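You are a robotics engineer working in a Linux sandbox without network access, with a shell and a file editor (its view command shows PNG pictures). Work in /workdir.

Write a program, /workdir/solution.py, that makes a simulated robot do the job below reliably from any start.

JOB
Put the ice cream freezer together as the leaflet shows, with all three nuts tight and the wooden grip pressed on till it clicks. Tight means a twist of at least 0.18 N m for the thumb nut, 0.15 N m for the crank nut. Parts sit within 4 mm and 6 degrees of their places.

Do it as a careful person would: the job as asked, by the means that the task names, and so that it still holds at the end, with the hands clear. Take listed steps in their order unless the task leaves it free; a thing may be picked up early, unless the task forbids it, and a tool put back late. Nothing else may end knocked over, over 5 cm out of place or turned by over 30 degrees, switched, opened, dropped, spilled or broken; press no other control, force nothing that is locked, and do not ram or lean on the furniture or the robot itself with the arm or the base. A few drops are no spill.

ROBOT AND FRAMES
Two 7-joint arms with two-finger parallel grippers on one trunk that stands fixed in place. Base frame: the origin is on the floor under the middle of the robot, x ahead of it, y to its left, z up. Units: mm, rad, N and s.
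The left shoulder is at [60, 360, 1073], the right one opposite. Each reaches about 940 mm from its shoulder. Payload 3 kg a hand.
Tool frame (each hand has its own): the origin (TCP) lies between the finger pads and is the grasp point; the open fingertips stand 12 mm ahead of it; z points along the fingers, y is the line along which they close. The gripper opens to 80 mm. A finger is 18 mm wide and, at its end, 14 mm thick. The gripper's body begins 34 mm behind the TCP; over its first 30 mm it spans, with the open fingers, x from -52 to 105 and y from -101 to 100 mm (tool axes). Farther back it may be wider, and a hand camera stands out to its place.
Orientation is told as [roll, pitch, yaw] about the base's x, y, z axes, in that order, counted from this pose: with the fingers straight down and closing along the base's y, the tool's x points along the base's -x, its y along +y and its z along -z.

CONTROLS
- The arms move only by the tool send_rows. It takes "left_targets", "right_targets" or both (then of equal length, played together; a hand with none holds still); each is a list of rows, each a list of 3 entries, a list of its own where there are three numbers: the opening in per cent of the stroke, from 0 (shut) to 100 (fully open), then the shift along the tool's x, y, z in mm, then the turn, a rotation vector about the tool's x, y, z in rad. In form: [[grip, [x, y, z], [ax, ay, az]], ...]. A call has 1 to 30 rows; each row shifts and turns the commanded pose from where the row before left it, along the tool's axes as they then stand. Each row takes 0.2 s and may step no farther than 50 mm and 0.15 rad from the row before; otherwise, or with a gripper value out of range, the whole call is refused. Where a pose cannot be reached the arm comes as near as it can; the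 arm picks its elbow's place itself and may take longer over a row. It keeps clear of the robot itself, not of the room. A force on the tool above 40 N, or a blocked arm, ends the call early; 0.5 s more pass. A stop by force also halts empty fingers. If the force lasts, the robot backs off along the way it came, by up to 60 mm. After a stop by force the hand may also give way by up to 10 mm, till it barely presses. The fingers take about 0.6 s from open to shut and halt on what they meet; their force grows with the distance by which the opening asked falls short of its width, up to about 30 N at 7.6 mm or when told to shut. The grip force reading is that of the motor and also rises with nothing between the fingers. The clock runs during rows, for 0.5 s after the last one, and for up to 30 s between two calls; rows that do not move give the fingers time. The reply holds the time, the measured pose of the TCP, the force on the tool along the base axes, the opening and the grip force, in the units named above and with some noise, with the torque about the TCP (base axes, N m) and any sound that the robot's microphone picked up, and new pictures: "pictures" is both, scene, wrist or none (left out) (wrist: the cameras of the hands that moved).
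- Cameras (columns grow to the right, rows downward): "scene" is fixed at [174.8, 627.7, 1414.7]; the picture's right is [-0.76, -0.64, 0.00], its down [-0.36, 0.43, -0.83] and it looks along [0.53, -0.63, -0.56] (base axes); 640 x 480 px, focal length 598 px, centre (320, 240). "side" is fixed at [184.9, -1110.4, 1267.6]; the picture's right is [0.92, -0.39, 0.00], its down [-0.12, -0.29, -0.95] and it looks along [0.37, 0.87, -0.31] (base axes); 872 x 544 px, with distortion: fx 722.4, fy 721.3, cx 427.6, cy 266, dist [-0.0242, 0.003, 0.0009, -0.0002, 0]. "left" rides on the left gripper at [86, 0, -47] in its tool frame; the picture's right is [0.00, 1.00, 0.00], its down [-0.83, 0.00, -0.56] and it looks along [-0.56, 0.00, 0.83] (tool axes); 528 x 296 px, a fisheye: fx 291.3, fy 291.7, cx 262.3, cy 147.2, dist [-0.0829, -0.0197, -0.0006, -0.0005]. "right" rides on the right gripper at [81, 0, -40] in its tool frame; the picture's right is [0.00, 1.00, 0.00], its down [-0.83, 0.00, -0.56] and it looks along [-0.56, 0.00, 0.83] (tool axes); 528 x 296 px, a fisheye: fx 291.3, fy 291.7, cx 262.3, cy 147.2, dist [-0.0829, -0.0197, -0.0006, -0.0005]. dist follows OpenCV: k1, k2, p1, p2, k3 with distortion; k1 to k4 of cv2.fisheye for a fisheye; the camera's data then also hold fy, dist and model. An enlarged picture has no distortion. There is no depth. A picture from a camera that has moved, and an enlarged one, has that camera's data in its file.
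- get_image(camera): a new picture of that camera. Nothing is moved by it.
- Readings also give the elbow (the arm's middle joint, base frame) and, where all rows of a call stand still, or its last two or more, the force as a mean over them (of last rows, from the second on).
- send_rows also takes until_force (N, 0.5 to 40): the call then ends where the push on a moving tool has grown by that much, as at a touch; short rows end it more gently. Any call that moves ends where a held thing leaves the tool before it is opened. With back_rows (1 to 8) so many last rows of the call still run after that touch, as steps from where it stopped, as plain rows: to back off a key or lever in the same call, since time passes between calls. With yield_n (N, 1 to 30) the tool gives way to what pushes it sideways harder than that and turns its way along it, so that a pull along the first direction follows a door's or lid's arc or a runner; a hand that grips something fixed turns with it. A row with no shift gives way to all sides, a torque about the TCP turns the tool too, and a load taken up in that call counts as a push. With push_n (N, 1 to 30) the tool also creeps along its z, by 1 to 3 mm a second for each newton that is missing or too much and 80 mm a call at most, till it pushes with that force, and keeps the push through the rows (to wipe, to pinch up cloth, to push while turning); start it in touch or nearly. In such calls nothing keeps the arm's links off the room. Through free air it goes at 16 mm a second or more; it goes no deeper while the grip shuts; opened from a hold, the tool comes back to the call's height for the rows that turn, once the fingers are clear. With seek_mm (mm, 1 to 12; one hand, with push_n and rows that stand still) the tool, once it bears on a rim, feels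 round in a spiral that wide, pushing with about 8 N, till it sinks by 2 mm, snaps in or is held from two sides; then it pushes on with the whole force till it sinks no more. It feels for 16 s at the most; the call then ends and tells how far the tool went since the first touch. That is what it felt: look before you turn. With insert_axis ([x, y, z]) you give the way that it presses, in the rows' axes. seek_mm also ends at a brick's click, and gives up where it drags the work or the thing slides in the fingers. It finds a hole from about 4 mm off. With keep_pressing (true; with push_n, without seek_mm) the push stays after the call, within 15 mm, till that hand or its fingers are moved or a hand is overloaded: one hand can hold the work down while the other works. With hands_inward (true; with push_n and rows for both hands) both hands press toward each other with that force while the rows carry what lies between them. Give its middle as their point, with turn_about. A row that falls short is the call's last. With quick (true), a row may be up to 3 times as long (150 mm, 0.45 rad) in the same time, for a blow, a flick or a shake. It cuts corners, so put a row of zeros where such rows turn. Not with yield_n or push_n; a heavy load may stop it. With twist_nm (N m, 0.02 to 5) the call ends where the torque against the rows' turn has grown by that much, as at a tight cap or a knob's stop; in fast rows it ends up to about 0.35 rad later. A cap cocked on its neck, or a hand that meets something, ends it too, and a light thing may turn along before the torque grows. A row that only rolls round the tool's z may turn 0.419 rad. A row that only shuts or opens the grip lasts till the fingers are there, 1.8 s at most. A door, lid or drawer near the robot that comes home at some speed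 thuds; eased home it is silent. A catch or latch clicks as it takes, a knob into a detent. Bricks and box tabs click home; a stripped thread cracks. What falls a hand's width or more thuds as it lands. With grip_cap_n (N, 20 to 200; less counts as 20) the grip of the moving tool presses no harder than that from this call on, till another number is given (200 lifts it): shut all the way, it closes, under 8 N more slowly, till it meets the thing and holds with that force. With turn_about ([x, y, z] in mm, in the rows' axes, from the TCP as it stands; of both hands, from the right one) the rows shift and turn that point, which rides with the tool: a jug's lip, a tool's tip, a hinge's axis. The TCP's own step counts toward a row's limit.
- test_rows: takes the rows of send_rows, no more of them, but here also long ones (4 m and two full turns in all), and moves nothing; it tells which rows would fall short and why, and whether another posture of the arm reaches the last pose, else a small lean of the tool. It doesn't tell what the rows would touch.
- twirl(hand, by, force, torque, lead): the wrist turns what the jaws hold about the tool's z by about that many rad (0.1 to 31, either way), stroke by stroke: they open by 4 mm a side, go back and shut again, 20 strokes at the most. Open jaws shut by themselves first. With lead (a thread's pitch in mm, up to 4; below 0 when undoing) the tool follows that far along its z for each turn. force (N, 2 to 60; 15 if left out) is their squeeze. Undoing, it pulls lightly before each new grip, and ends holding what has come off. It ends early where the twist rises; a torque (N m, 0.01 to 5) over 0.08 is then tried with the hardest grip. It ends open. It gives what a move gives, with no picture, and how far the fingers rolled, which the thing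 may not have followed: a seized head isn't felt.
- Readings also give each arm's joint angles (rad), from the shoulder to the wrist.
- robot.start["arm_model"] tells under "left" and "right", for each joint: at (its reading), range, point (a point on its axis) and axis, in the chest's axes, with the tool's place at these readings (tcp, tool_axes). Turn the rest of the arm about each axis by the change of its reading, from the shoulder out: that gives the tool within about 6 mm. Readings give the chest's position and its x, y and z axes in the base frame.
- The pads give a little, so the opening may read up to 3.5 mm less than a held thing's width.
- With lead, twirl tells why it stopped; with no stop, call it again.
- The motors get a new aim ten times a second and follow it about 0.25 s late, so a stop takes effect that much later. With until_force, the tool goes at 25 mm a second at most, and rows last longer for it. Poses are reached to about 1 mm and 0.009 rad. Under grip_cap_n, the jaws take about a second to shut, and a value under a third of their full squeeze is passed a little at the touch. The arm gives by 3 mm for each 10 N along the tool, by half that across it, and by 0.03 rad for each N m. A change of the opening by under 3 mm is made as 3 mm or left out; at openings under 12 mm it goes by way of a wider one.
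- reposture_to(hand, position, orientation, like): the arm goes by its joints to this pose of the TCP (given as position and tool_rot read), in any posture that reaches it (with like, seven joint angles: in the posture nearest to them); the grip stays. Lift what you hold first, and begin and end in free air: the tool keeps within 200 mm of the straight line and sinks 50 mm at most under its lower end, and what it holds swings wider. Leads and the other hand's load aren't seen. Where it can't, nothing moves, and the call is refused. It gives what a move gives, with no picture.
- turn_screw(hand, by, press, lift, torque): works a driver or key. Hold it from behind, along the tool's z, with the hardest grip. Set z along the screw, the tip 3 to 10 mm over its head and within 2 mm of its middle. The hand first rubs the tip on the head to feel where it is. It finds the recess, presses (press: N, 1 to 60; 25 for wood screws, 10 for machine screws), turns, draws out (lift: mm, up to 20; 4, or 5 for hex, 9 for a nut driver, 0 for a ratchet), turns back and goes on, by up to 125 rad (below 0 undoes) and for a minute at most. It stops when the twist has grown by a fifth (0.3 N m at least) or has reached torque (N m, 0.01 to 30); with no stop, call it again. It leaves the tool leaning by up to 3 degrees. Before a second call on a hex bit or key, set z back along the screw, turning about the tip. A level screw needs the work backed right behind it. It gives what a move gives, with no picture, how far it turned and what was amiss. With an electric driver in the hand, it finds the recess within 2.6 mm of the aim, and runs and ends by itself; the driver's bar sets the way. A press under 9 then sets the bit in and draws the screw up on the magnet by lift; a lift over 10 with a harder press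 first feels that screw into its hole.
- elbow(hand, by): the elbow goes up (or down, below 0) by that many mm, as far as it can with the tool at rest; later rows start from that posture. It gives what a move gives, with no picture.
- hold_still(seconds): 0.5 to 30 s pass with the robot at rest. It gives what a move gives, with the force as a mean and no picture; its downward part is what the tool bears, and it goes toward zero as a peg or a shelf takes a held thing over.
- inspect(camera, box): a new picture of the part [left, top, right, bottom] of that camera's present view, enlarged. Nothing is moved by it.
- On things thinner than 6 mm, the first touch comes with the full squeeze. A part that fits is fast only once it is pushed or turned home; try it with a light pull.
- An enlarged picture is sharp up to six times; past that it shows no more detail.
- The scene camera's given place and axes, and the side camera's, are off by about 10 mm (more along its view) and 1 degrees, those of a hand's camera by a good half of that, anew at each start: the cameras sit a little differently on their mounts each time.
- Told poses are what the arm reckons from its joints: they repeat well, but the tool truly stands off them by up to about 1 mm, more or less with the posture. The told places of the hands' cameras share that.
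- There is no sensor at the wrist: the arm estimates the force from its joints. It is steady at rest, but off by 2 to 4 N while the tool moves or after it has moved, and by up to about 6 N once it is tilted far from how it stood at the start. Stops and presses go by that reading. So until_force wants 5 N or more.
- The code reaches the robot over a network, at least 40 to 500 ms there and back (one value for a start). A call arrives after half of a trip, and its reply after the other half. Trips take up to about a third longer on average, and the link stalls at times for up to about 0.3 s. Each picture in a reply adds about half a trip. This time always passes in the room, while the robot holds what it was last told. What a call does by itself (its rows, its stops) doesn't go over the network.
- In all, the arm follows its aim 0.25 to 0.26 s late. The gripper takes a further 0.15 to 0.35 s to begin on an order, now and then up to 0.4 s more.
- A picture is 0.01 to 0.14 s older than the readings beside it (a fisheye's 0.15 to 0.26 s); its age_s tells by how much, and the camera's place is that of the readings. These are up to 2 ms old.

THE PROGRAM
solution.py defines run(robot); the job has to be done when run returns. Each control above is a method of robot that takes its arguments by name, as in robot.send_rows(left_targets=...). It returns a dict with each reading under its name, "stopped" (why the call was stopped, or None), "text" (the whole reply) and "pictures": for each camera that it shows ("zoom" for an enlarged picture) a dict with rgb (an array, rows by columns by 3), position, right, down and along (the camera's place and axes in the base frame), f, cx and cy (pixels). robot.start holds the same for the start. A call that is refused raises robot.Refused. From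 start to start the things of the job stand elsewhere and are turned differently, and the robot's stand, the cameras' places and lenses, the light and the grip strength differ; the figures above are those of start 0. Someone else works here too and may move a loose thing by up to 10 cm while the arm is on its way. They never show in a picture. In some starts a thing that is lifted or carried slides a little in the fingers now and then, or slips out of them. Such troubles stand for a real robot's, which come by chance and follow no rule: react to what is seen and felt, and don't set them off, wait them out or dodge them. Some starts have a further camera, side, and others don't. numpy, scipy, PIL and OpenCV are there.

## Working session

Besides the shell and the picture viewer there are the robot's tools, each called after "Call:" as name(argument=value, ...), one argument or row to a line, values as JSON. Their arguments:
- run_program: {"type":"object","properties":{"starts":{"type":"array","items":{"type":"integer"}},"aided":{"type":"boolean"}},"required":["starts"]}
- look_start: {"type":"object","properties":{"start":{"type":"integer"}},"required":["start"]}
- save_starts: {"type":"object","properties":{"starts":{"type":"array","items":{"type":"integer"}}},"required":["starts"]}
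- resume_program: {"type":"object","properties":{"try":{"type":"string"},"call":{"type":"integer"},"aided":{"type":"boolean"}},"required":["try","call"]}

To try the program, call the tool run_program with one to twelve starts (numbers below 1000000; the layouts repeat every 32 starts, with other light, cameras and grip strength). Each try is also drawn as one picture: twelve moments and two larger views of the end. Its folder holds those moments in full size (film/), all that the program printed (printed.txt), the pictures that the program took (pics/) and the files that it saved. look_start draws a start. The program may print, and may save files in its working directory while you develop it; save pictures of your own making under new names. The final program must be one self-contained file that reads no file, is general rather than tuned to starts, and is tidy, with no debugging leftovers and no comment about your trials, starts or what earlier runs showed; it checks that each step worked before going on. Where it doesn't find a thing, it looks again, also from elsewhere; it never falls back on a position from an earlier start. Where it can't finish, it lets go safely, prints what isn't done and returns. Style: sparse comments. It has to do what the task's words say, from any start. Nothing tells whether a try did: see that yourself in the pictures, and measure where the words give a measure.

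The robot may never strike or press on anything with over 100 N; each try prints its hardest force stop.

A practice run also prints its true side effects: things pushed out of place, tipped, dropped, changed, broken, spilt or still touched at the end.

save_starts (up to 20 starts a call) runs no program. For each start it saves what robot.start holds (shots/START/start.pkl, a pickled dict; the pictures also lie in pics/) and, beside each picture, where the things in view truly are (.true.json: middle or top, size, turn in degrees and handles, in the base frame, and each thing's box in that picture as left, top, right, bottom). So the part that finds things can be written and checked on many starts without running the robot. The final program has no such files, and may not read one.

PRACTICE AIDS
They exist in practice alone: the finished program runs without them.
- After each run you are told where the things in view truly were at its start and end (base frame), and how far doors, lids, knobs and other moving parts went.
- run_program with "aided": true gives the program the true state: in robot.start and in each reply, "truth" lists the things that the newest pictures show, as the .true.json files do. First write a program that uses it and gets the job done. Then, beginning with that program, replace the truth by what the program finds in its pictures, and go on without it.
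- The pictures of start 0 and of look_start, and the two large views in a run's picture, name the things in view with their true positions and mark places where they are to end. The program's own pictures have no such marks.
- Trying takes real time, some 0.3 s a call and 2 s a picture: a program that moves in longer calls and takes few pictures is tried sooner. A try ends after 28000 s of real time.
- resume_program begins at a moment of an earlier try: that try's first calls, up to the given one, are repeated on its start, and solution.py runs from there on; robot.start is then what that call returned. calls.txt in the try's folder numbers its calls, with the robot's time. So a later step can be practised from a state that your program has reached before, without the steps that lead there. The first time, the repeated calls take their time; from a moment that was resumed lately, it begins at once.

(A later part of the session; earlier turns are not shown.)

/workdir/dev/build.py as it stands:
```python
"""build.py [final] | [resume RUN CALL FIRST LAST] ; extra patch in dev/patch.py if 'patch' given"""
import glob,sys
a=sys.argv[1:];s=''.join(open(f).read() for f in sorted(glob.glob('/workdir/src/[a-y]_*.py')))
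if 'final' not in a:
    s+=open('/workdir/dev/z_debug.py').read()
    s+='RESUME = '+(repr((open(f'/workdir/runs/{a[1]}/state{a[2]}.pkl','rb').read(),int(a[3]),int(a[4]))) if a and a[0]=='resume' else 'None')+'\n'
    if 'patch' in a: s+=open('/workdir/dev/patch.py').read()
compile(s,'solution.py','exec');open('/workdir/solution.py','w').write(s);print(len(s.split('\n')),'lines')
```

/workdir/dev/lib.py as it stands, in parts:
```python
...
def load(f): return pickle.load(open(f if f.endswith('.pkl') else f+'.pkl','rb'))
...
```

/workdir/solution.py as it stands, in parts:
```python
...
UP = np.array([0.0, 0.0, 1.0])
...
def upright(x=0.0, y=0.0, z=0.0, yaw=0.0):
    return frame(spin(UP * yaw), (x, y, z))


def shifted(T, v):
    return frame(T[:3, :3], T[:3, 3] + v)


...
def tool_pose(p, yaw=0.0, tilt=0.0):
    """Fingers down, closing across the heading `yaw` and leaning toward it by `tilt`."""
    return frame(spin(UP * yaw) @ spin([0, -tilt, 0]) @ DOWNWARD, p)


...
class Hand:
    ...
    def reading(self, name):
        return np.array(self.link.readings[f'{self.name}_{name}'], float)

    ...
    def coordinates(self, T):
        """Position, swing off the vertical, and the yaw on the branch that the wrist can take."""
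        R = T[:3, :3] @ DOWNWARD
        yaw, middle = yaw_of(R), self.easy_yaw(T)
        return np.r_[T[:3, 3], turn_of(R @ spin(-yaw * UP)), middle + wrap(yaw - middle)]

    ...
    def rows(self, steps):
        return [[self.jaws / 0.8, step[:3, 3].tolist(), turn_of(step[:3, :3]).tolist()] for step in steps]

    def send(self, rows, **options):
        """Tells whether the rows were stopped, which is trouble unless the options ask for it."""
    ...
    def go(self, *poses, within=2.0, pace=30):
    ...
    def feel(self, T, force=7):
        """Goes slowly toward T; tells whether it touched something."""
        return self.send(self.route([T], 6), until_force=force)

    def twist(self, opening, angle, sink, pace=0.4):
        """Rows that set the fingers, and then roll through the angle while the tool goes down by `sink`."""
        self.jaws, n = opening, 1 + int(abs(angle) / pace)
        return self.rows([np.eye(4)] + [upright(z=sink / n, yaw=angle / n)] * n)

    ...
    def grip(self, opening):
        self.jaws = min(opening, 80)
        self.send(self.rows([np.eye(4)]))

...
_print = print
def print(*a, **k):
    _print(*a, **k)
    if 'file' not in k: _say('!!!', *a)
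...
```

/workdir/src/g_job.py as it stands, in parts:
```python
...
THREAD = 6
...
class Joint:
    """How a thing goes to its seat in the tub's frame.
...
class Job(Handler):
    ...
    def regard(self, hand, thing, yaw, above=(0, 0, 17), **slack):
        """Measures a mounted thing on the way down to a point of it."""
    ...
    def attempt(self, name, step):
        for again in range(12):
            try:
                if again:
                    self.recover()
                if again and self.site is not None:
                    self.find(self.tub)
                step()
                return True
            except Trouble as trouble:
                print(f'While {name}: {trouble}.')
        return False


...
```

```bash
cd /workdir/runs; for d in 038_start66 039_start66 040_start66 041_start66 042_start66 035_start14; do echo "#### $d"; cut -c1-420 $d/printed.txt | head -40; sed -n '/^def hands/,$p' $d/solution.py | tail -n +10 | cut -c1-220 | head -45; done
```

```text
#### 038_start66
start yaw-78 M-0.18 F[ 0.   1.4 -0.5] g0 fork[ 0.6  0.3 -0.5] o28.5 | dasher [670.0, 51.0, 854.0] y-130.0 t0 [763.0, 945.0] | crank arm [649.0, 18.0, 937.0] y-123.0 t0 [918.0, 956.0] | crank nut [670.0, 50.0, 938.0] y-115.0 t0 [930.0, 946.0]
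True
twirl yaw-88 M-0.18 F[ 0.   1.  -0.3] g0 fork[ 0.5  0.6 -0.4] o28.5 | dasher [671.0, 50.0, 854.0] y-132.0 t0 [763.0, 945.0] | crank arm [648.0, 18.0, 937.0] y-126.0 t0 [918.0, 956.0] | crank nut [671.0, 50.0, 938.0] y-126.0 t0 [930.0, 946.0]
clamp yaw-88 M-0.18 F[0.2 1.2 0. ] g0 fork[ 0.5  0.3 -0.4] o22.9 | dasher [671.0, 50.0, 854.0] y-132.0 t0 [763.0, 945.0] | crank arm [648.0, 18.0, 937.0] y-125.0 t0 [918.0, 956.0] | crank nut [671.0, 50.0, 938.0] y-125.0 t0 [930.0, 946.0]
rewound yaw-79 M-0.18 F[ 0.8 -0.3 -0.8] g0 fork[ 0.4  0.6 -0.4] o22.9 | dasher [671.0, 50.0, 854.0] y-132.0 t0 [763.0, 945.0] | crank arm [648.0, 18.0, 937.0] y-125.0 t0 [918.0, 956.0] | crank nut [671.0, 50.0, 938.0] y-125.0 t0 [930.0, 946.0]
stroke yaw-170 M0.06 F[3.1 1.3 0.6] g42 fork[-2.2  0.  -0.3] o22.9 | dasher [671.0, 49.0, 854.0] y-133.0 t0 [763.0, 945.0] | crank arm [648.0, 17.0, 937.0] y-126.0 t0 [918.0, 956.0] | crank nut [671.0, 49.0, 938.0] y147.0 t0 [930.0, 946.0]
rewound yaw-79 M-0.15 F[-0.8  1.8  0.2] g0 fork[-0.3  0.1 -0.2] o22.9 | dasher [671.0, 49.0, 854.0] y-132.0 t0 [763.0, 945.0] | crank arm [649.0, 18.0, 937.0] y-126.0 t0 [918.0, 956.0] | crank nut [671.0, 49.0, 938.0] y147.0 t0 [930.0, 946.0]
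stroke yaw-170 M0.46 F[ 0.5  1.4 -0.1] g42 fork[-3.1  0.5 -0.1] o23.1 | dasher [671.0, 49.0, 854.0] y-134.0 t0 [763.0, 945.0] | crank arm [648.0, 18.0, 937.0] y-127.0 t0 [918.0, 956.0] | crank nut [672.0, 49.0, 938.0] y126.0 t0 [930.0, 946.0]
rewound yaw-79 M-0.14 F[ 1.7  1.7 -0.2] g0 fork[-2.6  0.5  0. ] o22.9 | dasher [671.0, 49.0, 854.0] y-133.0 t0 [763.0, 945.0] | crank arm [648.0, 18.0, 937.0] y-126.0 t0 [918.0, 956.0] | crank nut [672.0, 49.0, 938.0] y127.0 t0 [930.0, 946.0]
stroke yaw-170 M0.34 F[0.1 1.9 1. ] g42 fork[-2.4  1.8 -0.4] o22.9 | dasher [672.0, 49.0, 854.0] y-134.0 t0 [763.0, 945.0] | crank arm [648.0, 18.0, 937.0] y-127.0 t0 [918.0, 956.0] | crank nut [672.0, 49.0, 938.0] y126.0 t0 [930.0, 946.0]
open yaw-171 M-0.09 F[0.9 1.5 0. ] g0 fork[-1.2  0.7 -0.2] o22.9 | dasher [671.0, 49.0, 854.0] y-134.0 t0 [763.0, 945.0] | crank arm [648.0, 17.0, 937.0] y-126.0 t0 [918.0, 956.0] | crank nut [672.0, 49.0, 938.0] y126.0 t0 [930.0, 946.0]
unclamp yaw-171 M-0.09 F[0.8 1.6 0.1] g0 fork[0.  0.3 0.1] o28.9 | dasher [671.0, 49.0, 854.0] y-134.0 t0 [763.0, 945.0] | crank arm [648.0, 17.0, 937.0] y-126.0 t0 [918.0, 956.0] | crank nut [671.0, 49.0, 938.0] y127.0 t0 [930.0, 946.0]
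stroke yaw-169 M0.48 F[ 4.7 -3.2 -0.3] g42 fork[-4.9  5.3 -1.5] o29.8 | dasher [673.0, 47.0, 854.0] y-140.0 t1 [763.0, 946.0] | crank arm [646.0, 18.0, 937.0] y-132.0 t1 [917.0, 956.0] | crank nut [672.0, 47.0, 938.0] y120.0 t1 [930.0, 946.0]
stroke yaw-170 M0.58 F[ 5.5 -4.6 -0.5] g42 fork[-4.1  5.9  0.3] o29.8 | dasher [673.0, 47.0, 855.0] y-141.0 t1 [762.0, 947.0] | crank arm [645.0, 17.0, 937.0] y-132.0 t1 [917.0, 957.0] | crank nut [671.0, 47.0, 938.0] y119.0 t1 [930.0, 947.0]
    print(tag,*[f"| {t['name'][:9]} {t['centre']} y{t['yaw']} t{t['tilt']} {t['foot_top_z']}" for t in T if t['name'] in names and t['centre'][2]>800])
def run(robot):
    link,hand,fork=hands(robot)
    N=('crank nut','crank arm','dasher')
    def show(tag):
        truth(robot,f"{tag} yaw{np.degrees(yaw_of(hand.T@frame(DOWNWARD))):.0f} M{hand.reading('moment')[2]:.2f} F{hand.reading('contact_force')} g{hand.reading('grip_force'):.0f} fork{fork.reading('contact_force')} o{fo
    T=tool_pose((670.66,50.25,951.56),np.radians(-78.7)); opening=38; sweep=1.6; hand.jaws=38; fork.jaws=29
    def rewind():
        *_, height, _, _, _, angle = hand.coordinates(hand.T) - hand.coordinates(T)
        return hand.twist(opening, angle, height)
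    def stroke(pace): return hand.twist(0, sweep, sweep / (2 * pi), pace)
    show('start')
    print(hand.bears(0.16)); show('twirl')
    fork.grip(0); show('clamp')
    for k in range(3):
        hand.send(rewind()); show('rewound')
        hand.send(stroke(0.12)); show('stroke')
    hand.grip(opening); show('open')
    fork.grip(29); show('unclamp')
    for k in range(2):
        hand.send(rewind()+stroke(0.12)); show('stroke')
#### 039_start66
shut -171:n9/15 M-0.01 f-0.03 o28.9 | -163:n15/21 M-0.09 f-0.09 o28.9 | -156:n23/29 M-0.05 f-0.06 o28.9 | -148:n30/36 M0.05 f-0.03 o28.9 | -141:n37/43 M-0.01 f-0.06 o28.9 | -133:n45/52 M-0.01 f-0.03 o28.9 | -126:n51/57 M-0.08 f-0.10 o28.8 | -119:n59/65 M-0.08 f-0.10 o28.8 | -111:n67/73 M-0.07 f-0.08 o28.8 | -104:n74/80 M-0.06 f-0.09 o28.8 | -96:n82/88 M-0.03 f-0.08 o28.8 | -89:n90/96 M0.15 f-0.06 o28.8 | -81:n96/102 
shut -79:n97/103 M0.03 f-0.02 o28.3 | -83:n96/102 M0.04 f0.02 o28.3 | -87:n92/98 M0.11 f0.04 o28.3 | -91:n88/94 M0.03 f0.04 o28.3 | -95:n84/90 M-0.01 f0.03 o28.3 | -99:n80/86 M0.08 f0.04 o28.3 | -103:n76/82 M0.11 f0.04 o28.3 | -107:n72/78 M0.13 f0.05 o28.3 | -111:n68/74 M0.10 f0.04 o28.3 | -115:n64/71 M-0.02 f0.05 o28.3 | -119:n60/66 M0.04 f0.04 o28.3 | -123:n56/62 M0.10 f0.04 o28.3 | -127:n52/59 M0.16 f0.06 o28.3 | 
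shut -79:n12/19 M0.12 f0.05 o28.8 | -83:n9/16 M0.14 f0.13 o28.8 | -87:n4/11 M0.06 f0.17 o28.8 | -91:n0/7 M0.03 f0.13 o28.8 | -95:n-3/4 M-0.04 f0.21 o28.8 | -98:n-7/0 M0.00 f0.18 o28.8 | -103:n-11/-4 M0.03 f0.12 o28.8 | -107:n-16/-9 M0.04 f0.10 o28.8 | -111:n-19/-12 M0.19 f0.07 o28.8 | -115:n-23/-16 M0.25 f0.12 o28.8 | -119:n-28/-21 M0.21 f0.13 o28.8 | -123:n-32/-25 M0.13 f0.09 o28.8 | -127:n-36/-28 M0.18 f0.10 o28.8 
shut -79:n-72/-65 M0.16 f-0.00 o28.6 | -83:n-75/-68 M0.31 f0.16 o28.6 | -87:n-78/-71 M0.37 f0.12 o28.6 | -91:n-82/-75 M0.36 f0.15 o28.6 | -95:n-85/-78 M0.38 f0.18 o28.6 | -99:n-87/-80 M0.32 f0.17 o28.6 | -103:n-90/-82 M0.16 f0.01 o28.5 | -107:n-90/-83 M0.31 f0.16 o28.3 | -111:n-91/-83 M0.25 f0.17 o28.1 | -115:n-91/-83 M0.35 f0.32 o28.1 | -118:n-91/-83 M0.54 f0.49 o28.1 | -123:n-96/-88 M0.29 f0.26 o28.2 | -127:n-101/-
shut -171:n-109/-100 M0.12 f-0.04 o28.9 | -168:n-108/-99 M0.02 f-0.14 o28.9 | -164:n-106/-97 M-0.12 f-0.23 o28.8 | -160:n-104/-95 M-0.11 f-0.23 o28.6 | -156:n-102/-94 M-0.08 f-0.15 o28.6 | -151:n-101/-93 M-0.05 f-0.13 o28.3 | -148:n-98/-90 M-0.14 f-0.19 o28.3 | -143:n-95/-88 M-0.13 f-0.17 o28.3 | -139:n-91/-83 M-0.19 f-0.16 o28.3 | -136:n-90/-82 M-0.36 f-0.31 o28.3 | -132:n-89/-82 M-0.54 f-0.46 o28.3 | -128:n-83/-76 
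    print(tag,*[f"| {t['name'][:9]} {t['centre']} y{t['yaw']} t{t['tilt']} {t['foot_top_z']}" for t in T if t['name'] in names and t['centre'][2]>800])
def run(robot):
    link,hand,fork=hands(robot)
    T=tool_pose((670.66,50.25,951.56),np.radians(-78.7)); opening=38; hand.jaws=38; fork.jaws=29
    f0=fork.reading('contact_force')
    def show(tag=''):
        t={t['name']:t for t in robot.get_image(camera='left')['truth']}
        n,c,d=t['crank nut'],t['crank arm'],t['dasher']; a=np.radians(c['yaw'])
        ft=(fork.reading('contact_force')-f0)@[np.sin(a),-np.cos(a),0]
        print(f"{tag}{np.degrees(yaw_of(hand.T@frame(DOWNWARD))):.0f}:n{wrap(n['yaw']-c['yaw'],360):.0f}/{wrap(n['yaw']-d['yaw'],360):.0f} M{hand.reading('moment')[2]+0.17:.2f} f{ft*0.08:.2f} o{hand.reading('opening')}",
    def to(off):
        *_, height, _, _, _, angle = hand.coordinates(hand.T) - hand.coordinates(T)
        hand.send(hand.twist(opening, angle+off, height))
    def steps(n,a):
        hand.grip(0); show('shut ')
        for k in range(n):
            hand.send(hand.rows([upright(yaw=a)]+[np.eye(4)]*4)); show()
        print()
    to(1.6); steps(12,-0.13)
    to(0); steps(22,0.07)
    to(0); steps(22,0.07)
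    to(0); steps(16,0.07)
    to(1.6); steps(22,-0.07)
#### 040_start66
While tightening the thumb nut: something is in the way of the left fingers.
While tightening the thumb nut: something is in the way of the left fingers.
While tightening the thumb nut: something is in the way of the left fingers.
While tightening the thumb nut: something is in the way of the left fingers.
While tightening the thumb nut: something is in the way of the left fingers.
While tightening the thumb nut: something is in the way of the left fingers.
While tightening the thumb nut: something is in the way of the left fingers.
While tightening the thumb nut: something is in the way of the left fingers.
Not done: tightening the thumb nut
#### 041_start66
<103 z896> <-24 z896> <-149 z895> <85 z895> <-41 z895> <-168 z894> <66 z894> <-59 z894> <175 z893> <49 z893> <-78 z892> <155 z892> <30 z892> <-96 z891>
0.13 0.06 0.14 0.04 0.08 0.07 0.10 0.08 0.03 0.09 0.07 <137 z891> 42.1 
-0.02 0.12 0.07 0.04 -0.02 0.02 0.10 0.04 -0.01 -0.03 -0.08 <11 z891> 41.3 
0.00 0.10 0.00 0.08 0.00 0.12 0.08 -0.05 0.07 0.10 0.11 <-115 z890> 41.8 
-0.05 -0.07 -0.08 0.02 -0.15 -0.07 -0.16 -0.26 -0.18 -0.01 -0.03 <121 z890> 41.6 
0.10 0.36 0.41 0.38 0.11 0.27 0.05 0.21 0.30 0.08 0.53 <101 z890> 42.0 
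0.15 -0.06 0.48 0.23 -0.08 0.12 0.14 0.33 0.11 -0.16 0.30 <101 z890> 41.7 
0.24 0.01 0.47 0.17 0.18 0.30 0.09 0.34 0.18 0.03 0.41 <102 z890> 42.0 
0.24 0.06 0.50 0.03 -0.09 0.19 -0.07 0.20 0.20 0.02 0.49 <101 z890> 42.3 
back -0.16 -0.40 -0.24 -0.06 -0.04 -0.01 0.00 -0.14 -0.10 -0.23 -0.24 <-140 z890>
back 0.15 0.20 0.08 0.27 0.32 0.27 0.25 0.12 0.19 0.20 0.17 <-14 z891>
f); step(); return True
                       ~~~~^^
  File "solution.py", line 1681, in tighten_thumb_nut
    self.tighten(nut, self.left if y < 0 else self.right, np.arctan2(y, x), 2.2, 0.18, ear, 28)
    ~~~~~~~~~~~~^^^^^^^^^^^^^^^^^^^^^^^^^^^^^^^^^^^^^^^^^^^^^^^^^^^^^^^^^^^^^^^^^^^^^^^^^^^^^^^
  File "solution.py", line 1783, in g
    r = f(self, *a, **k)
  File "solution.py", line 1671, in tighten
    self.screw(hand, fork, nut, yaw, sweep, twist)
    ~~~~~~~~~~^^^^^^^^^^^^^^^^^^^^^^^^^^^^^^^^^^^^
  File "solution.py", line 1890, in _screw
    raise SystemError('done')
SystemError: done

#### 042_start66
plain -1(g21) 0(g19) -41(g19)
tilt.08 from -41.0 -45(g17) -46(g17)
shift2 from -45.0 -46(g18) -45(g18)
dz2 from -45.0 -46(g18) -46(g17)
back from -46.0 -45(g17) -45(g18)
    print(tag,*[f"| {t['name'][:9]} {t['centre']} y{t['yaw']} t{t['tilt']} {t['foot_top_z']}" for t in T if t['name'] in names and t['centre'][2]>800])
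def run(robot):
    link,hand,fork=hands(robot)
    T=tool_pose((670.66,50.25,951.56),np.radians(-78.7)); opening=38; hand.jaws=38; fork.jaws=29
    def rel():
        t={t['name']:t for t in robot.get_image(camera='left')['truth']}
        return wrap(t['crank nut']['yaw']-t['crank arm']['yaw'],360)
    def to(off):
        hand.jaws=opening; hand.send(hand.rows([np.eye(4)]))
        G=T@upright(yaw=off); a=yaw_of(inv(hand.T)@G); n=1+int(abs(a)/0.4)
        hand.send(hand.rows([upright(yaw=a/n)]*n)); hand.send(hand.rows([inv(hand.T)@G]))
    def stroke(shift=0,tilt=0,dz=0,back=0,n=16,cap=20):
        to(0); hand.jaws=0
        w=np.tile([1,1,-1,-1],8)[:n]*1.0; w=np.convolve(w,[.5,.5])[:n]; w[-1]=0
        P=[np.eye(4)]+[upright(yaw=0.08*(k+1)+back*w[k])@frame(spin([tilt*w[k],0,0]),(0,shift*w[k],dz*w[k])) for k in range(n)]
        link.call('send_rows',left_targets=hand.rows([np.eye(4)]+[inv(a)@b for a,b in zip(P,P[1:])]),grip_cap_n=cap)
        return f"{rel():.0f}(g{hand.reading('grip_force'):.0f})"
    def reset():
        a=np.radians(-25-rel())+0.12
        to(1.6); hand.jaws=0; n=1+int(abs(a)/0.15)
        link.call('send_rows',left_targets=hand.rows([np.eye(4)]+[upright(yaw=-a/n)]*n),grip_cap_n=200)
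        return rel()
    fork.grip(0)
    print('plain',stroke(),stroke(),stroke(),flush=True)
    for name,kw in (('tilt.08',dict(tilt=0.08)),('shift2',dict(shift=2)),('dz2',dict(dz=2)),('back',dict(back=0.065))):
        r=reset() if rel()<-50 else rel()
        print(name,'from',r,stroke(**kw),stroke(**kw),flush=True)
#### 035_start14
900 641.3 641.3 0.81 [-0.08  0.98  0.07  1.36 -0.66  0.03 -2.54] [-0.5  0.8 -1. ] 12.0
940 680.7 680.4 0.8 [-0.13  1.14  0.21  1.09 -0.62  0.17 -2.69] [-0.2  0.9 -1.1] 13.2
965 705.4 705.6 0.97 [-0.12  1.29  0.27  0.82 -0.58  0.29 -2.79] [ 0.9  0.3 -0.4] 14.9
969 709.3 709.8 0.96 [-0.12  1.32  0.31  0.76 -0.56  0.33 -2.84] [-0.1  0.2 -0.4] 15.8
973 713.3 713.8 0.82 [-0.1   1.37  0.3   0.68 -0.56  0.35 -2.85] [ 0.1  0.4 -1.1] 17.5
977 717.2 717.6 0.55 [-0.08  1.43  0.32  0.56 -0.52  0.4  -2.91] [ 0.1  0.6 -1.9] 18.4
981 721.2 719.0 2.33 [ 0.02  1.5   0.05  0.41 -0.11  0.45 -3.06] [ 0.7  0.8 -0.8] 22.4
the right hand falls short of its aim
985 725.1 718.9 6.25 [ 0.02  1.5   0.04  0.41 -0.11  0.45 -3.06] [ 0.5  1.  -0.9] 25.9
the right hand falls short of its aim
989 729.1 719.1 10.02 [ 0.03  1.48  0.    0.45 -0.06  0.43 -3.06] [ 0.8  0.9 -1.2] 29.4
the right hand falls short of its aim
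993 733.1 719.1 14.02 [ 0.03  1.48  0.    0.44 -0.06  0.44 -3.06] [ 0.7  1.1 -1.5] 32.8
the right hand falls short of its aim
997 737.0 719.1 17.99 [ 0.03  1.48  0.    0.44 -0.06  0.44 -3.06] [ 0.6  1.2 -1.6] 36.3
{'at': [0.0939, -0.07278, 0.08971, 2.24659, 0.00803, 0.96761, 0.1789], 'range': [[-2.86234, 2.86234], [-1.72788, 1.72788], [-2.86234, 2.86234], [0.10472, 3.03687], [-2.86234, 2.86234], [-0.57596, 3.12414], [-3.64774, 2.07694]], 'point': [[60.0, -360.0, 0.0], [60.0, -360.0, 0.0], [37.1, -362.2, 315.2], [118.0, -347.1, 321.1], [475.1, -281.8, 171.2], [475.1, -281.8, 171.2], [561.7, -266.2, 64.2]], 'axis': [[0.0, 0.0, 1
```

```bash
cd /workdir/runs; cat 039_start66/printed.txt | fold -w 230; cat ../dev/patch.py; grep -n "tighten\|bears" 037_start66/log.txt
```

```text
shut -171:n9/15 M-0.01 f-0.03 o28.9 | -163:n15/21 M-0.09 f-0.09 o28.9 | -156:n23/29 M-0.05 f-0.06 o28.9 | -148:n30/36 M0.05 f-0.03 o28.9 | -141:n37/43 M-0.01 f-0.06 o28.9 | -133:n45/52 M-0.01 f-0.03 o28.9 | -126:n51/57 M-0.08 f-0.
10 o28.8 | -119:n59/65 M-0.08 f-0.10 o28.8 | -111:n67/73 M-0.07 f-0.08 o28.8 | -104:n74/80 M-0.06 f-0.09 o28.8 | -96:n82/88 M-0.03 f-0.08 o28.8 | -89:n90/96 M0.15 f-0.06 o28.8 | -81:n96/102 M0.09 f-0.08 o28.8 | 
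shut -79:n97/103 M0.03 f-0.02 o28.3 | -83:n96/102 M0.04 f0.02 o28.3 | -87:n92/98 M0.11 f0.04 o28.3 | -91:n88/94 M0.03 f0.04 o28.3 | -95:n84/90 M-0.01 f0.03 o28.3 | -99:n80/86 M0.08 f0.04 o28.3 | -103:n76/82 M0.11 f0.04 o28.3 | -10
7:n72/78 M0.13 f0.05 o28.3 | -111:n68/74 M0.10 f0.04 o28.3 | -115:n64/71 M-0.02 f0.05 o28.3 | -119:n60/66 M0.04 f0.04 o28.3 | -123:n56/62 M0.10 f0.04 o28.3 | -127:n52/59 M0.16 f0.06 o28.3 | -131:n48/55 M0.11 f0.06 o28.3 | -135:n45
/51 M0.21 f0.12 o28.3 | -139:n40/46 M0.13 f0.08 o28.3 | -143:n36/43 M0.16 f0.08 o28.3 | -147:n32/39 M0.22 f0.07 o28.3 | -151:n28/35 M0.23 f0.11 o28.3 | -155:n24/31 M0.20 f0.09 o28.3 | -159:n20/27 M0.27 f0.12 o28.3 | -163:n16/23 M0
.23 f0.13 o28.3 | -167:n12/19 M0.23 f0.07 o28.3 | 
shut -79:n12/19 M0.12 f0.05 o28.8 | -83:n9/16 M0.14 f0.13 o28.8 | -87:n4/11 M0.06 f0.17 o28.8 | -91:n0/7 M0.03 f0.13 o28.8 | -95:n-3/4 M-0.04 f0.21 o28.8 | -98:n-7/0 M0.00 f0.18 o28.8 | -103:n-11/-4 M0.03 f0.12 o28.8 | -107:n-16/-
9 M0.04 f0.10 o28.8 | -111:n-19/-12 M0.19 f0.07 o28.8 | -115:n-23/-16 M0.25 f0.12 o28.8 | -119:n-28/-21 M0.21 f0.13 o28.8 | -123:n-32/-25 M0.13 f0.09 o28.8 | -127:n-36/-28 M0.18 f0.10 o28.8 | -131:n-40/-33 M0.25 f0.10 o28.8 | -135
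:n-43/-35 M0.18 f0.12 o28.8 | -139:n-45/-38 M0.27 f0.27 o28.8 | -143:n-48/-41 M0.24 f0.20 o28.9 | -147:n-52/-45 M0.20 f0.19 o28.9 | -151:n-56/-49 M0.17 f0.21 o28.9 | -155:n-60/-53 M0.13 f0.16 o28.9 | -159:n-64/-57 M0.26 f0.18 o28.
9 | -163:n-68/-61 M0.29 f0.16 o28.9 | -167:n-72/-65 M0.15 f0.22 o28.9 | 
shut -79:n-72/-65 M0.16 f-0.00 o28.6 | -83:n-75/-68 M0.31 f0.16 o28.6 | -87:n-78/-71 M0.37 f0.12 o28.6 | -91:n-82/-75 M0.36 f0.15 o28.6 | -95:n-85/-78 M0.38 f0.18 o28.6 | -99:n-87/-80 M0.32 f0.17 o28.6 | -103:n-90/-82 M0.16 f0.01 
o28.5 | -107:n-90/-83 M0.31 f0.16 o28.3 | -111:n-91/-83 M0.25 f0.17 o28.1 | -115:n-91/-83 M0.35 f0.32 o28.1 | -118:n-91/-83 M0.54 f0.49 o28.1 | -123:n-96/-88 M0.29 f0.26 o28.2 | -127:n-101/-93 M0.27 f0.25 o28.2 | -131:n-104/-96 M0
.29 f0.24 o28.2 | -135:n-108/-100 M0.37 f0.32 o28.2 | -138:n-109/-100 M0.75 f0.58 o28.2 | -142:n-109/-100 M0.69 f0.48 o28.5 | 
shut -171:n-109/-100 M0.12 f-0.04 o28.9 | -168:n-108/-99 M0.02 f-0.14 o28.9 | -164:n-106/-97 M-0.12 f-0.23 o28.8 | -160:n-104/-95 M-0.11 f-0.23 o28.6 | -156:n-102/-94 M-0.08 f-0.15 o28.6 | -151:n-101/-93 M-0.05 f-0.13 o28.3 | -148
:n-98/-90 M-0.14 f-0.19 o28.3 | -143:n-95/-88 M-0.13 f-0.17 o28.3 | -139:n-91/-83 M-0.19 f-0.16 o28.3 | -136:n-90/-82 M-0.36 f-0.31 o28.3 | -132:n-89/-82 M-0.54 f-0.46 o28.3 | -128:n-83/-76 M-0.29 f-0.18 o28.3 | -123:n-78/-71 M-0.
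29 f-0.12 o28.3 | -119:n-74/-67 M-0.31 f-0.11 o28.3 | -116:n-70/-63 M-0.28 f-0.10 o28.3 | -112:n-66/-59 M-0.18 f-0.09 o28.3 | -108:n-62/-55 M-0.23 f-0.09 o28.3 | -104:n-58/-51 M-0.22 f-0.10 o28.3 | -99:n-54/-47 M-0.24 f-0.13 o28.3
 | -95:n-50/-43 M-0.20 f-0.15 o28.3 | -92:n-45/-39 M-0.28 f-0.17 o28.3 | -88:n-44/-38 M-0.46 f-0.36 o28.3 | -84:n-37/-31 M-0.10 f-0.20 o28.3 | 

_far = Handler.beyond_reach
def _beyond(self, thing):
    return thing is self.bridge and thing.heart[0] > 925 or _far(self, thing)
Handler.beyond_reach = _beyond
113:658 c329 ===== tightening the thumb nut 01:39:33 131
118:790 c371   bears 0.19 False [712.5 -44.8 903.5 y131.8 l0.4]
120:817 c377   bears 0.19 False [713.4 -45.1 903.6 y131.6 l0.2]
122:842 c381   bears 0.19 True [713.0 -45.4 903.0 y167.7 l0.5]
124:886 c396   tightened .S.SS elbows 423.9 402.1
137:950 c434 ===== tightening the thumb nut 01:53:09 143
142:1073 c474   bears 0.19 False [627.3 141.9 903.1 y-48.2 l0.1]
144:1086 c478   bears 0.19 False [627.4 142.1 903.1 y-48.1 l0.2]
146:1099 c482   bears 0.19 False [627.1 142.3 903.0 y-48.4 l0.6]
148:1122 c486   bears 0.19 True [627.4 142.5 902.7 y-1.6 l0.3]
152:1168 c503   tightened SSSS elbows 423.9 403.0
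178:1302 c582 ===== tightening the crank nut 02:15:15 161
184:1452 c630   bears 0.16 False [671.5 50.5 951.2 y-124.8 l0.4]
186:1473 c636   bears 0.16 False [670.6 50.7 952.1 y-124.6 l0.5]
188:1508 c644   bears 0.16 True [671.1 49.5 951.7 y-88.6 l0.6]
192:1552 c660   tightened S.S..S elbows 423.9 440.9
```

```bash
cd /workdir/runs; grep -n "confirmed\|tub at\|site\|=====" 025_start4/log.txt | cut -c1-150 | head -30; grep -n "confirmed\|tub at" 037_start66/log.txt | cut -c1-150; sed -n 1,200p 028_start4/solution.py | tail -30; tail -5 028_start4/calls.txt; head -3 028_start4/calls.txt
```

```text
1:0 c0 ===== finding the parts 17:13:25 1
14:81 c29 ===== drawing the tub within reach 17:21:12 72
35:200 c95 site [670.0 40.0 740.0 y-67.3 l0.0] tub [670.1 40.9 740.0 y-67.4 l0.0]
36:200 c95 ===== mounting the can 17:23:55 91
55:290 c164   confirmed [ 0.83 -0.21  0.33] [671.7 37.7 759.5 y-69.3 l0.1]
56:290 c164 ===== mounting the dasher 17:26:46 100
68:347 c201   confirmed [ 1.59 -0.11  0.31] [674.2 37.4 763.0 y-129.6 l0.2]
69:347 c201 ===== mounting the lid 17:28:23 106
83:412 c246   confirmed [0.81 0.35 0.98] [672.9 38.0 870.1 y-69.2 l0.4]
84:412 c246 ===== mounting the bridge 17:30:21 117
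98:470 c288   confirmed [-0.45  0.82 -0.08] [669.4 38.3 875.4 y-68.1 l0.0]
99:470 c288 ===== mounting the thumb nut 17:31:54 123
110:524 c328   confirmed [-0.19 -0.39  0.36] [707.8 -57.1 888.6 y-66.2 l0.0]
111:524 c328 ===== tightening the thumb nut 17:33:16 129
29:214 c79   tub at [768.3 5.9 741.2 y-83.4 l0.1]
36:254 c99   tub at [668.0 48.9 740.0 y-66.7 l0.0]
49:329 c138   confirmed [ 0.01  1.15 -0.13] [667.9 50.5 760.7 y-66.5 l0.2]
62:400 c177   confirmed [0.02 0.67 0.68] [668.2 51.2 764.4 y-126.3 l0.3]
77:476 c216   confirmed [ 0.13  0.2  -0.48] [667.6 50.2 870.1 y-66.6 l0.3]
92:553 c260   confirmed [0.9  0.54 0.06] [670.2 48.3 876.3 y-66.7 l0.1]
112:658 c329   confirmed [0.73 0.98 0.01] [712.2 -45.2 889.2 y-65.8 l0.0]
136:950 c434   confirmed [ 0.68  0.18 -0.01] [629.0 139.9 889.2 y-65.1 l0.1]
165:1232 c543   confirmed [1.22 0.38 0.91] [671.9 50.2 920.5 y-125.1 l7.4]
177:1302 c582   confirmed [-0.09 -1.38  0.54] [670.6 48.4 938.2 y-65.0 l0.0]
205:1636 c708   confirmed [ 0.    0.01 -0.14] [626.4 -16.6 932.8 y-125.7 l0.1]
214:1682 c735   tub at [670.6 50.6 740.8 y-65.3 l0.3]
import numpy as np
Z=[0,0,0]
def nut(robot):
    for t in robot.get_image(camera='right')['truth']:
        if 'thumb nut' in t['name'] and t['centre'][2]>760: return f"nut {t['centre']} yaw {t['yaw']}"
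def show(tag,d): print(tag,'t%.0f'%d['clock'],'yaw %.3f'%d['right_tool_rot'][2],'Mz',d['right_moment'][2],'o',d['right_opening'],d['right_grip_force'],(d['stopped'] or '')[:80],[l[:300] for l in d['text'].split('\n') if l.strip() and not l.startswith(('left','right','chest','clock','stopped in','stops so'))],end=' ')
o=42
def back(robot,to=2.35):
    d=robot.send_rows(right_targets=[[o,Z,Z]]); a=d['right_tool_rot'][2]-to; n=int(abs(a)/.4)+1
    return robot.send_rows(right_targets=[[o,Z,[0,0,a/n]]]*n)
def show(tag,d): print(tag,'t%.0f'%d['clock'],'%.2f'%d['right_tool_rot'][2],(d['stopped'] or '-')[:75].replace('the twist at the wrist rose to the torque asked for','ROSE'),[l[8:] for l in d['text'].split('\n') if l.startswith(('fingers','strokes'))],end=' ')
def run(robot):
    back(robot)
    for tq in (0.05,0.09,0.09,0.12):
        d=robot.twirl(hand='right',by=0.6,force=60,torque=tq,lead=1); show(f'free tq{tq}',d); print(nut(robot)); back(robot)
    for tw in (0.1,0.15,0.15,0.2):
        robot.send_rows(right_targets=[[0,Z,Z]])
        d=robot.send_rows(right_targets=[[0,Z,[0,0,.08]]]*8,twist_nm=tw); show(f'free tw{tw}',d); print(nut(robot)); back(robot)
    back(robot,3.05)
    for k in range(6):
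        d=robot.send_rows(right_targets=[[0,Z,Z]]+[[0,Z,[0,0,.2]]]*11); show('long',d); print(nut(robot)); back(robot,3.05)
    back(robot)
    for tq in (0.18,0.2,0.22,0.24,0.26,0.28):
        d=robot.twirl(hand='right',by=0.8,force=60,torque=tq,lead=0.1); show(f'tq{tq}',d); print(nut(robot)); back(robot)
    for tw in (0.15,0.2,0.2,0.25,0.25,0.3,0.3,0.35):
        robot.send_rows(right_targets=[[0,Z,Z]])
        d=robot.send_rows(right_targets=[[0,Z,[0,0,.08]]]*10,twist_nm=tw); show(f'tw{tw}',d); print(nut(robot)); back(robot)
483 868.6 s send_rows
484 872.1 s send_rows
485 872.3 s get_image
486 873.6 s send_rows
487 874.6 s send_rows
1 0.1 s inspect
2 0.4 s inspect
3 1.9 s send_rows
```

```bash
cd /workdir/dev; cat > patch.py <<'EOF'

def _screw(self, hand, fork, nut, yaw, sweep, twist):
    rb = self.link.robot; S = dict(last=None, total=0.0)
    def look(tag):
        g = hand.reading('grip_force')
        tr = rb.get_image(camera=hand.name)['truth']
        c = [t for t in tr if t['name'] == nut.part.name and norm(np.array(t['centre'][:2]) - nut.T[:2, 3]) < 20]
        b = [t for t in tr if t['name'] == 'freezer tub']
        if not c or not b: return _print(f'{tag}:?', end=' ')
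        rel = c[0]['yaw'] - b[0]['yaw']
        if S['last'] is None: S['total'] = rel % 360
        else: S['total'] += (rel - S['last'] + 240) % 360 - 240
        S['last'] = rel
        _print(f"{tag}:{S['total']:.0f}[{S['total'] % 45:.0f}] z{c[0]['foot_top_z'][0]:.0f} g{g:.0f}", end=' | ', flush=True)
    def rewind():
        *_, height, _, _, _, angle = hand.coordinates(hand.T) - hand.coordinates(T)
        return hand.twist(opening, angle, height)
    def stroke(pace, s=sweep): return hand.twist(0, s, s / (2 * pi), pace)
    hand.hold = nut.part.holds[0]
    hand.jaws = opening = hand.hold.width + 9
    self.regard(hand, nut, yaw, rise=6)
    seated = self.tub.T[2, 3] + nut.seat[2, 3] - THREAD
    T = tool_pose(nut.T[:3, 3] + 14.5 * UP, yaw + sweep / 2)
    hand.go(shifted(T, UP * 24), within=0.5); hand.feel(T); hand.go(T, within=0.6)
    _print('\nNUT', end=' '); look('start')
    for k in range(int((min(nut.T[2, 3] - seated, THREAD) - 0.7) * 2 * pi / sweep)):
        hand.send(rewind() + stroke(0.4)); look('f')
    fork.grip(0); same = 0
    for k in range(14):
        a = S['total']; hand.send(rewind() + stroke(0.12)); look('S')
        same = same + 1 if a - S['total'] < 60 else 0
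        if same >= 7: break
    for k in range(2): hand.send(rewind() + stroke(0.4)); look('fast')
    hand.send(rewind() + stroke(0.03, 0.8)); look('slow')
    hand.send(rewind()); hand.grip(0)
    hand.send(hand.rows([upright(yaw=-0.1)] * 5)); look('back')
    hand.send(hand.rows([upright(yaw=0.3)] * 6)); look('run')
    hand.grip(opening); look('open')
    hand.go(shifted(hand.T, UP * 50), pace=15)
    nut.T[2, 3] = seated
Job.screw = _screw
def _steps(self):
    tub = self.tub
    def mounting(thing, *joint): return f'mounting the {thing.part.name}', partial(self.mount, Joint(thing, *joint))
    bare = int(self.link.robot.start['left_position'][0]) % 3 == 0
    _print('BARE' if bare else 'BRIDGE')
    yield 'finding the parts', self.get_bearings
    yield 'drawing the tub within reach', self.bring_tub
    if not bare: yield mounting(self.bridge, upright(z=135), 82, 40, 120, (tub, 28), (tub, 0))
    for nut, x in zip(self.thumb_nuts, (102, -102)):
        yield mounting(nut, upright(x, z=148), 28, 30, 20, (tub, 16), (tub, 0))
        yield 'tightening the thumb nut', partial(self.tighten_thumb_nut, nut)
Job.steps = _steps
def _attempt(self, name, step, f=Job.attempt):
    return f(self, name, step)
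EOF
python3 - <<'EOF'
import pickle,glob
for k in range(32):
    s=pickle.load(open(f'/workdir/shots/{k}/start.pkl','rb')); print(k,s['left_position'][0],int(s['left_position'][0])%3==0,end=' | ')
EOF
sed -i 's/for again in range(12)/for again in range(12)/' ../src/g_job.py; python3 build.py patch; sed -i 's/for again in range(12):/for again in range(3):/' ../solution.py
```

```text
0 636.7 True | 1 601.6 False | 2 524.7 False | 3 633.4 True | 4 577.7 False | 5 649.7 False | 6 571.9 False | 7 523.7 False | 8 648.7 True | 9 572.7 False | 10 549.8 True | 11 526.2 False | 12 663.9 True | 13 590.9 False | 14 573.0 True | 15 619.4 False | 16 563.1 False | 17 508.6 False | 18 507.7 True | 19 669.6 True | 20 631.4 False | 21 609.5 True | 22 655.8 False | 23 574.8 False | 24 621.3 True | 25 671.3 False | 26 504.2 True | 27 519.6 True | 28 572.4 False | 29 536.2 False | 30 583.3 False | 31 610.0 False | 1957 lines
```

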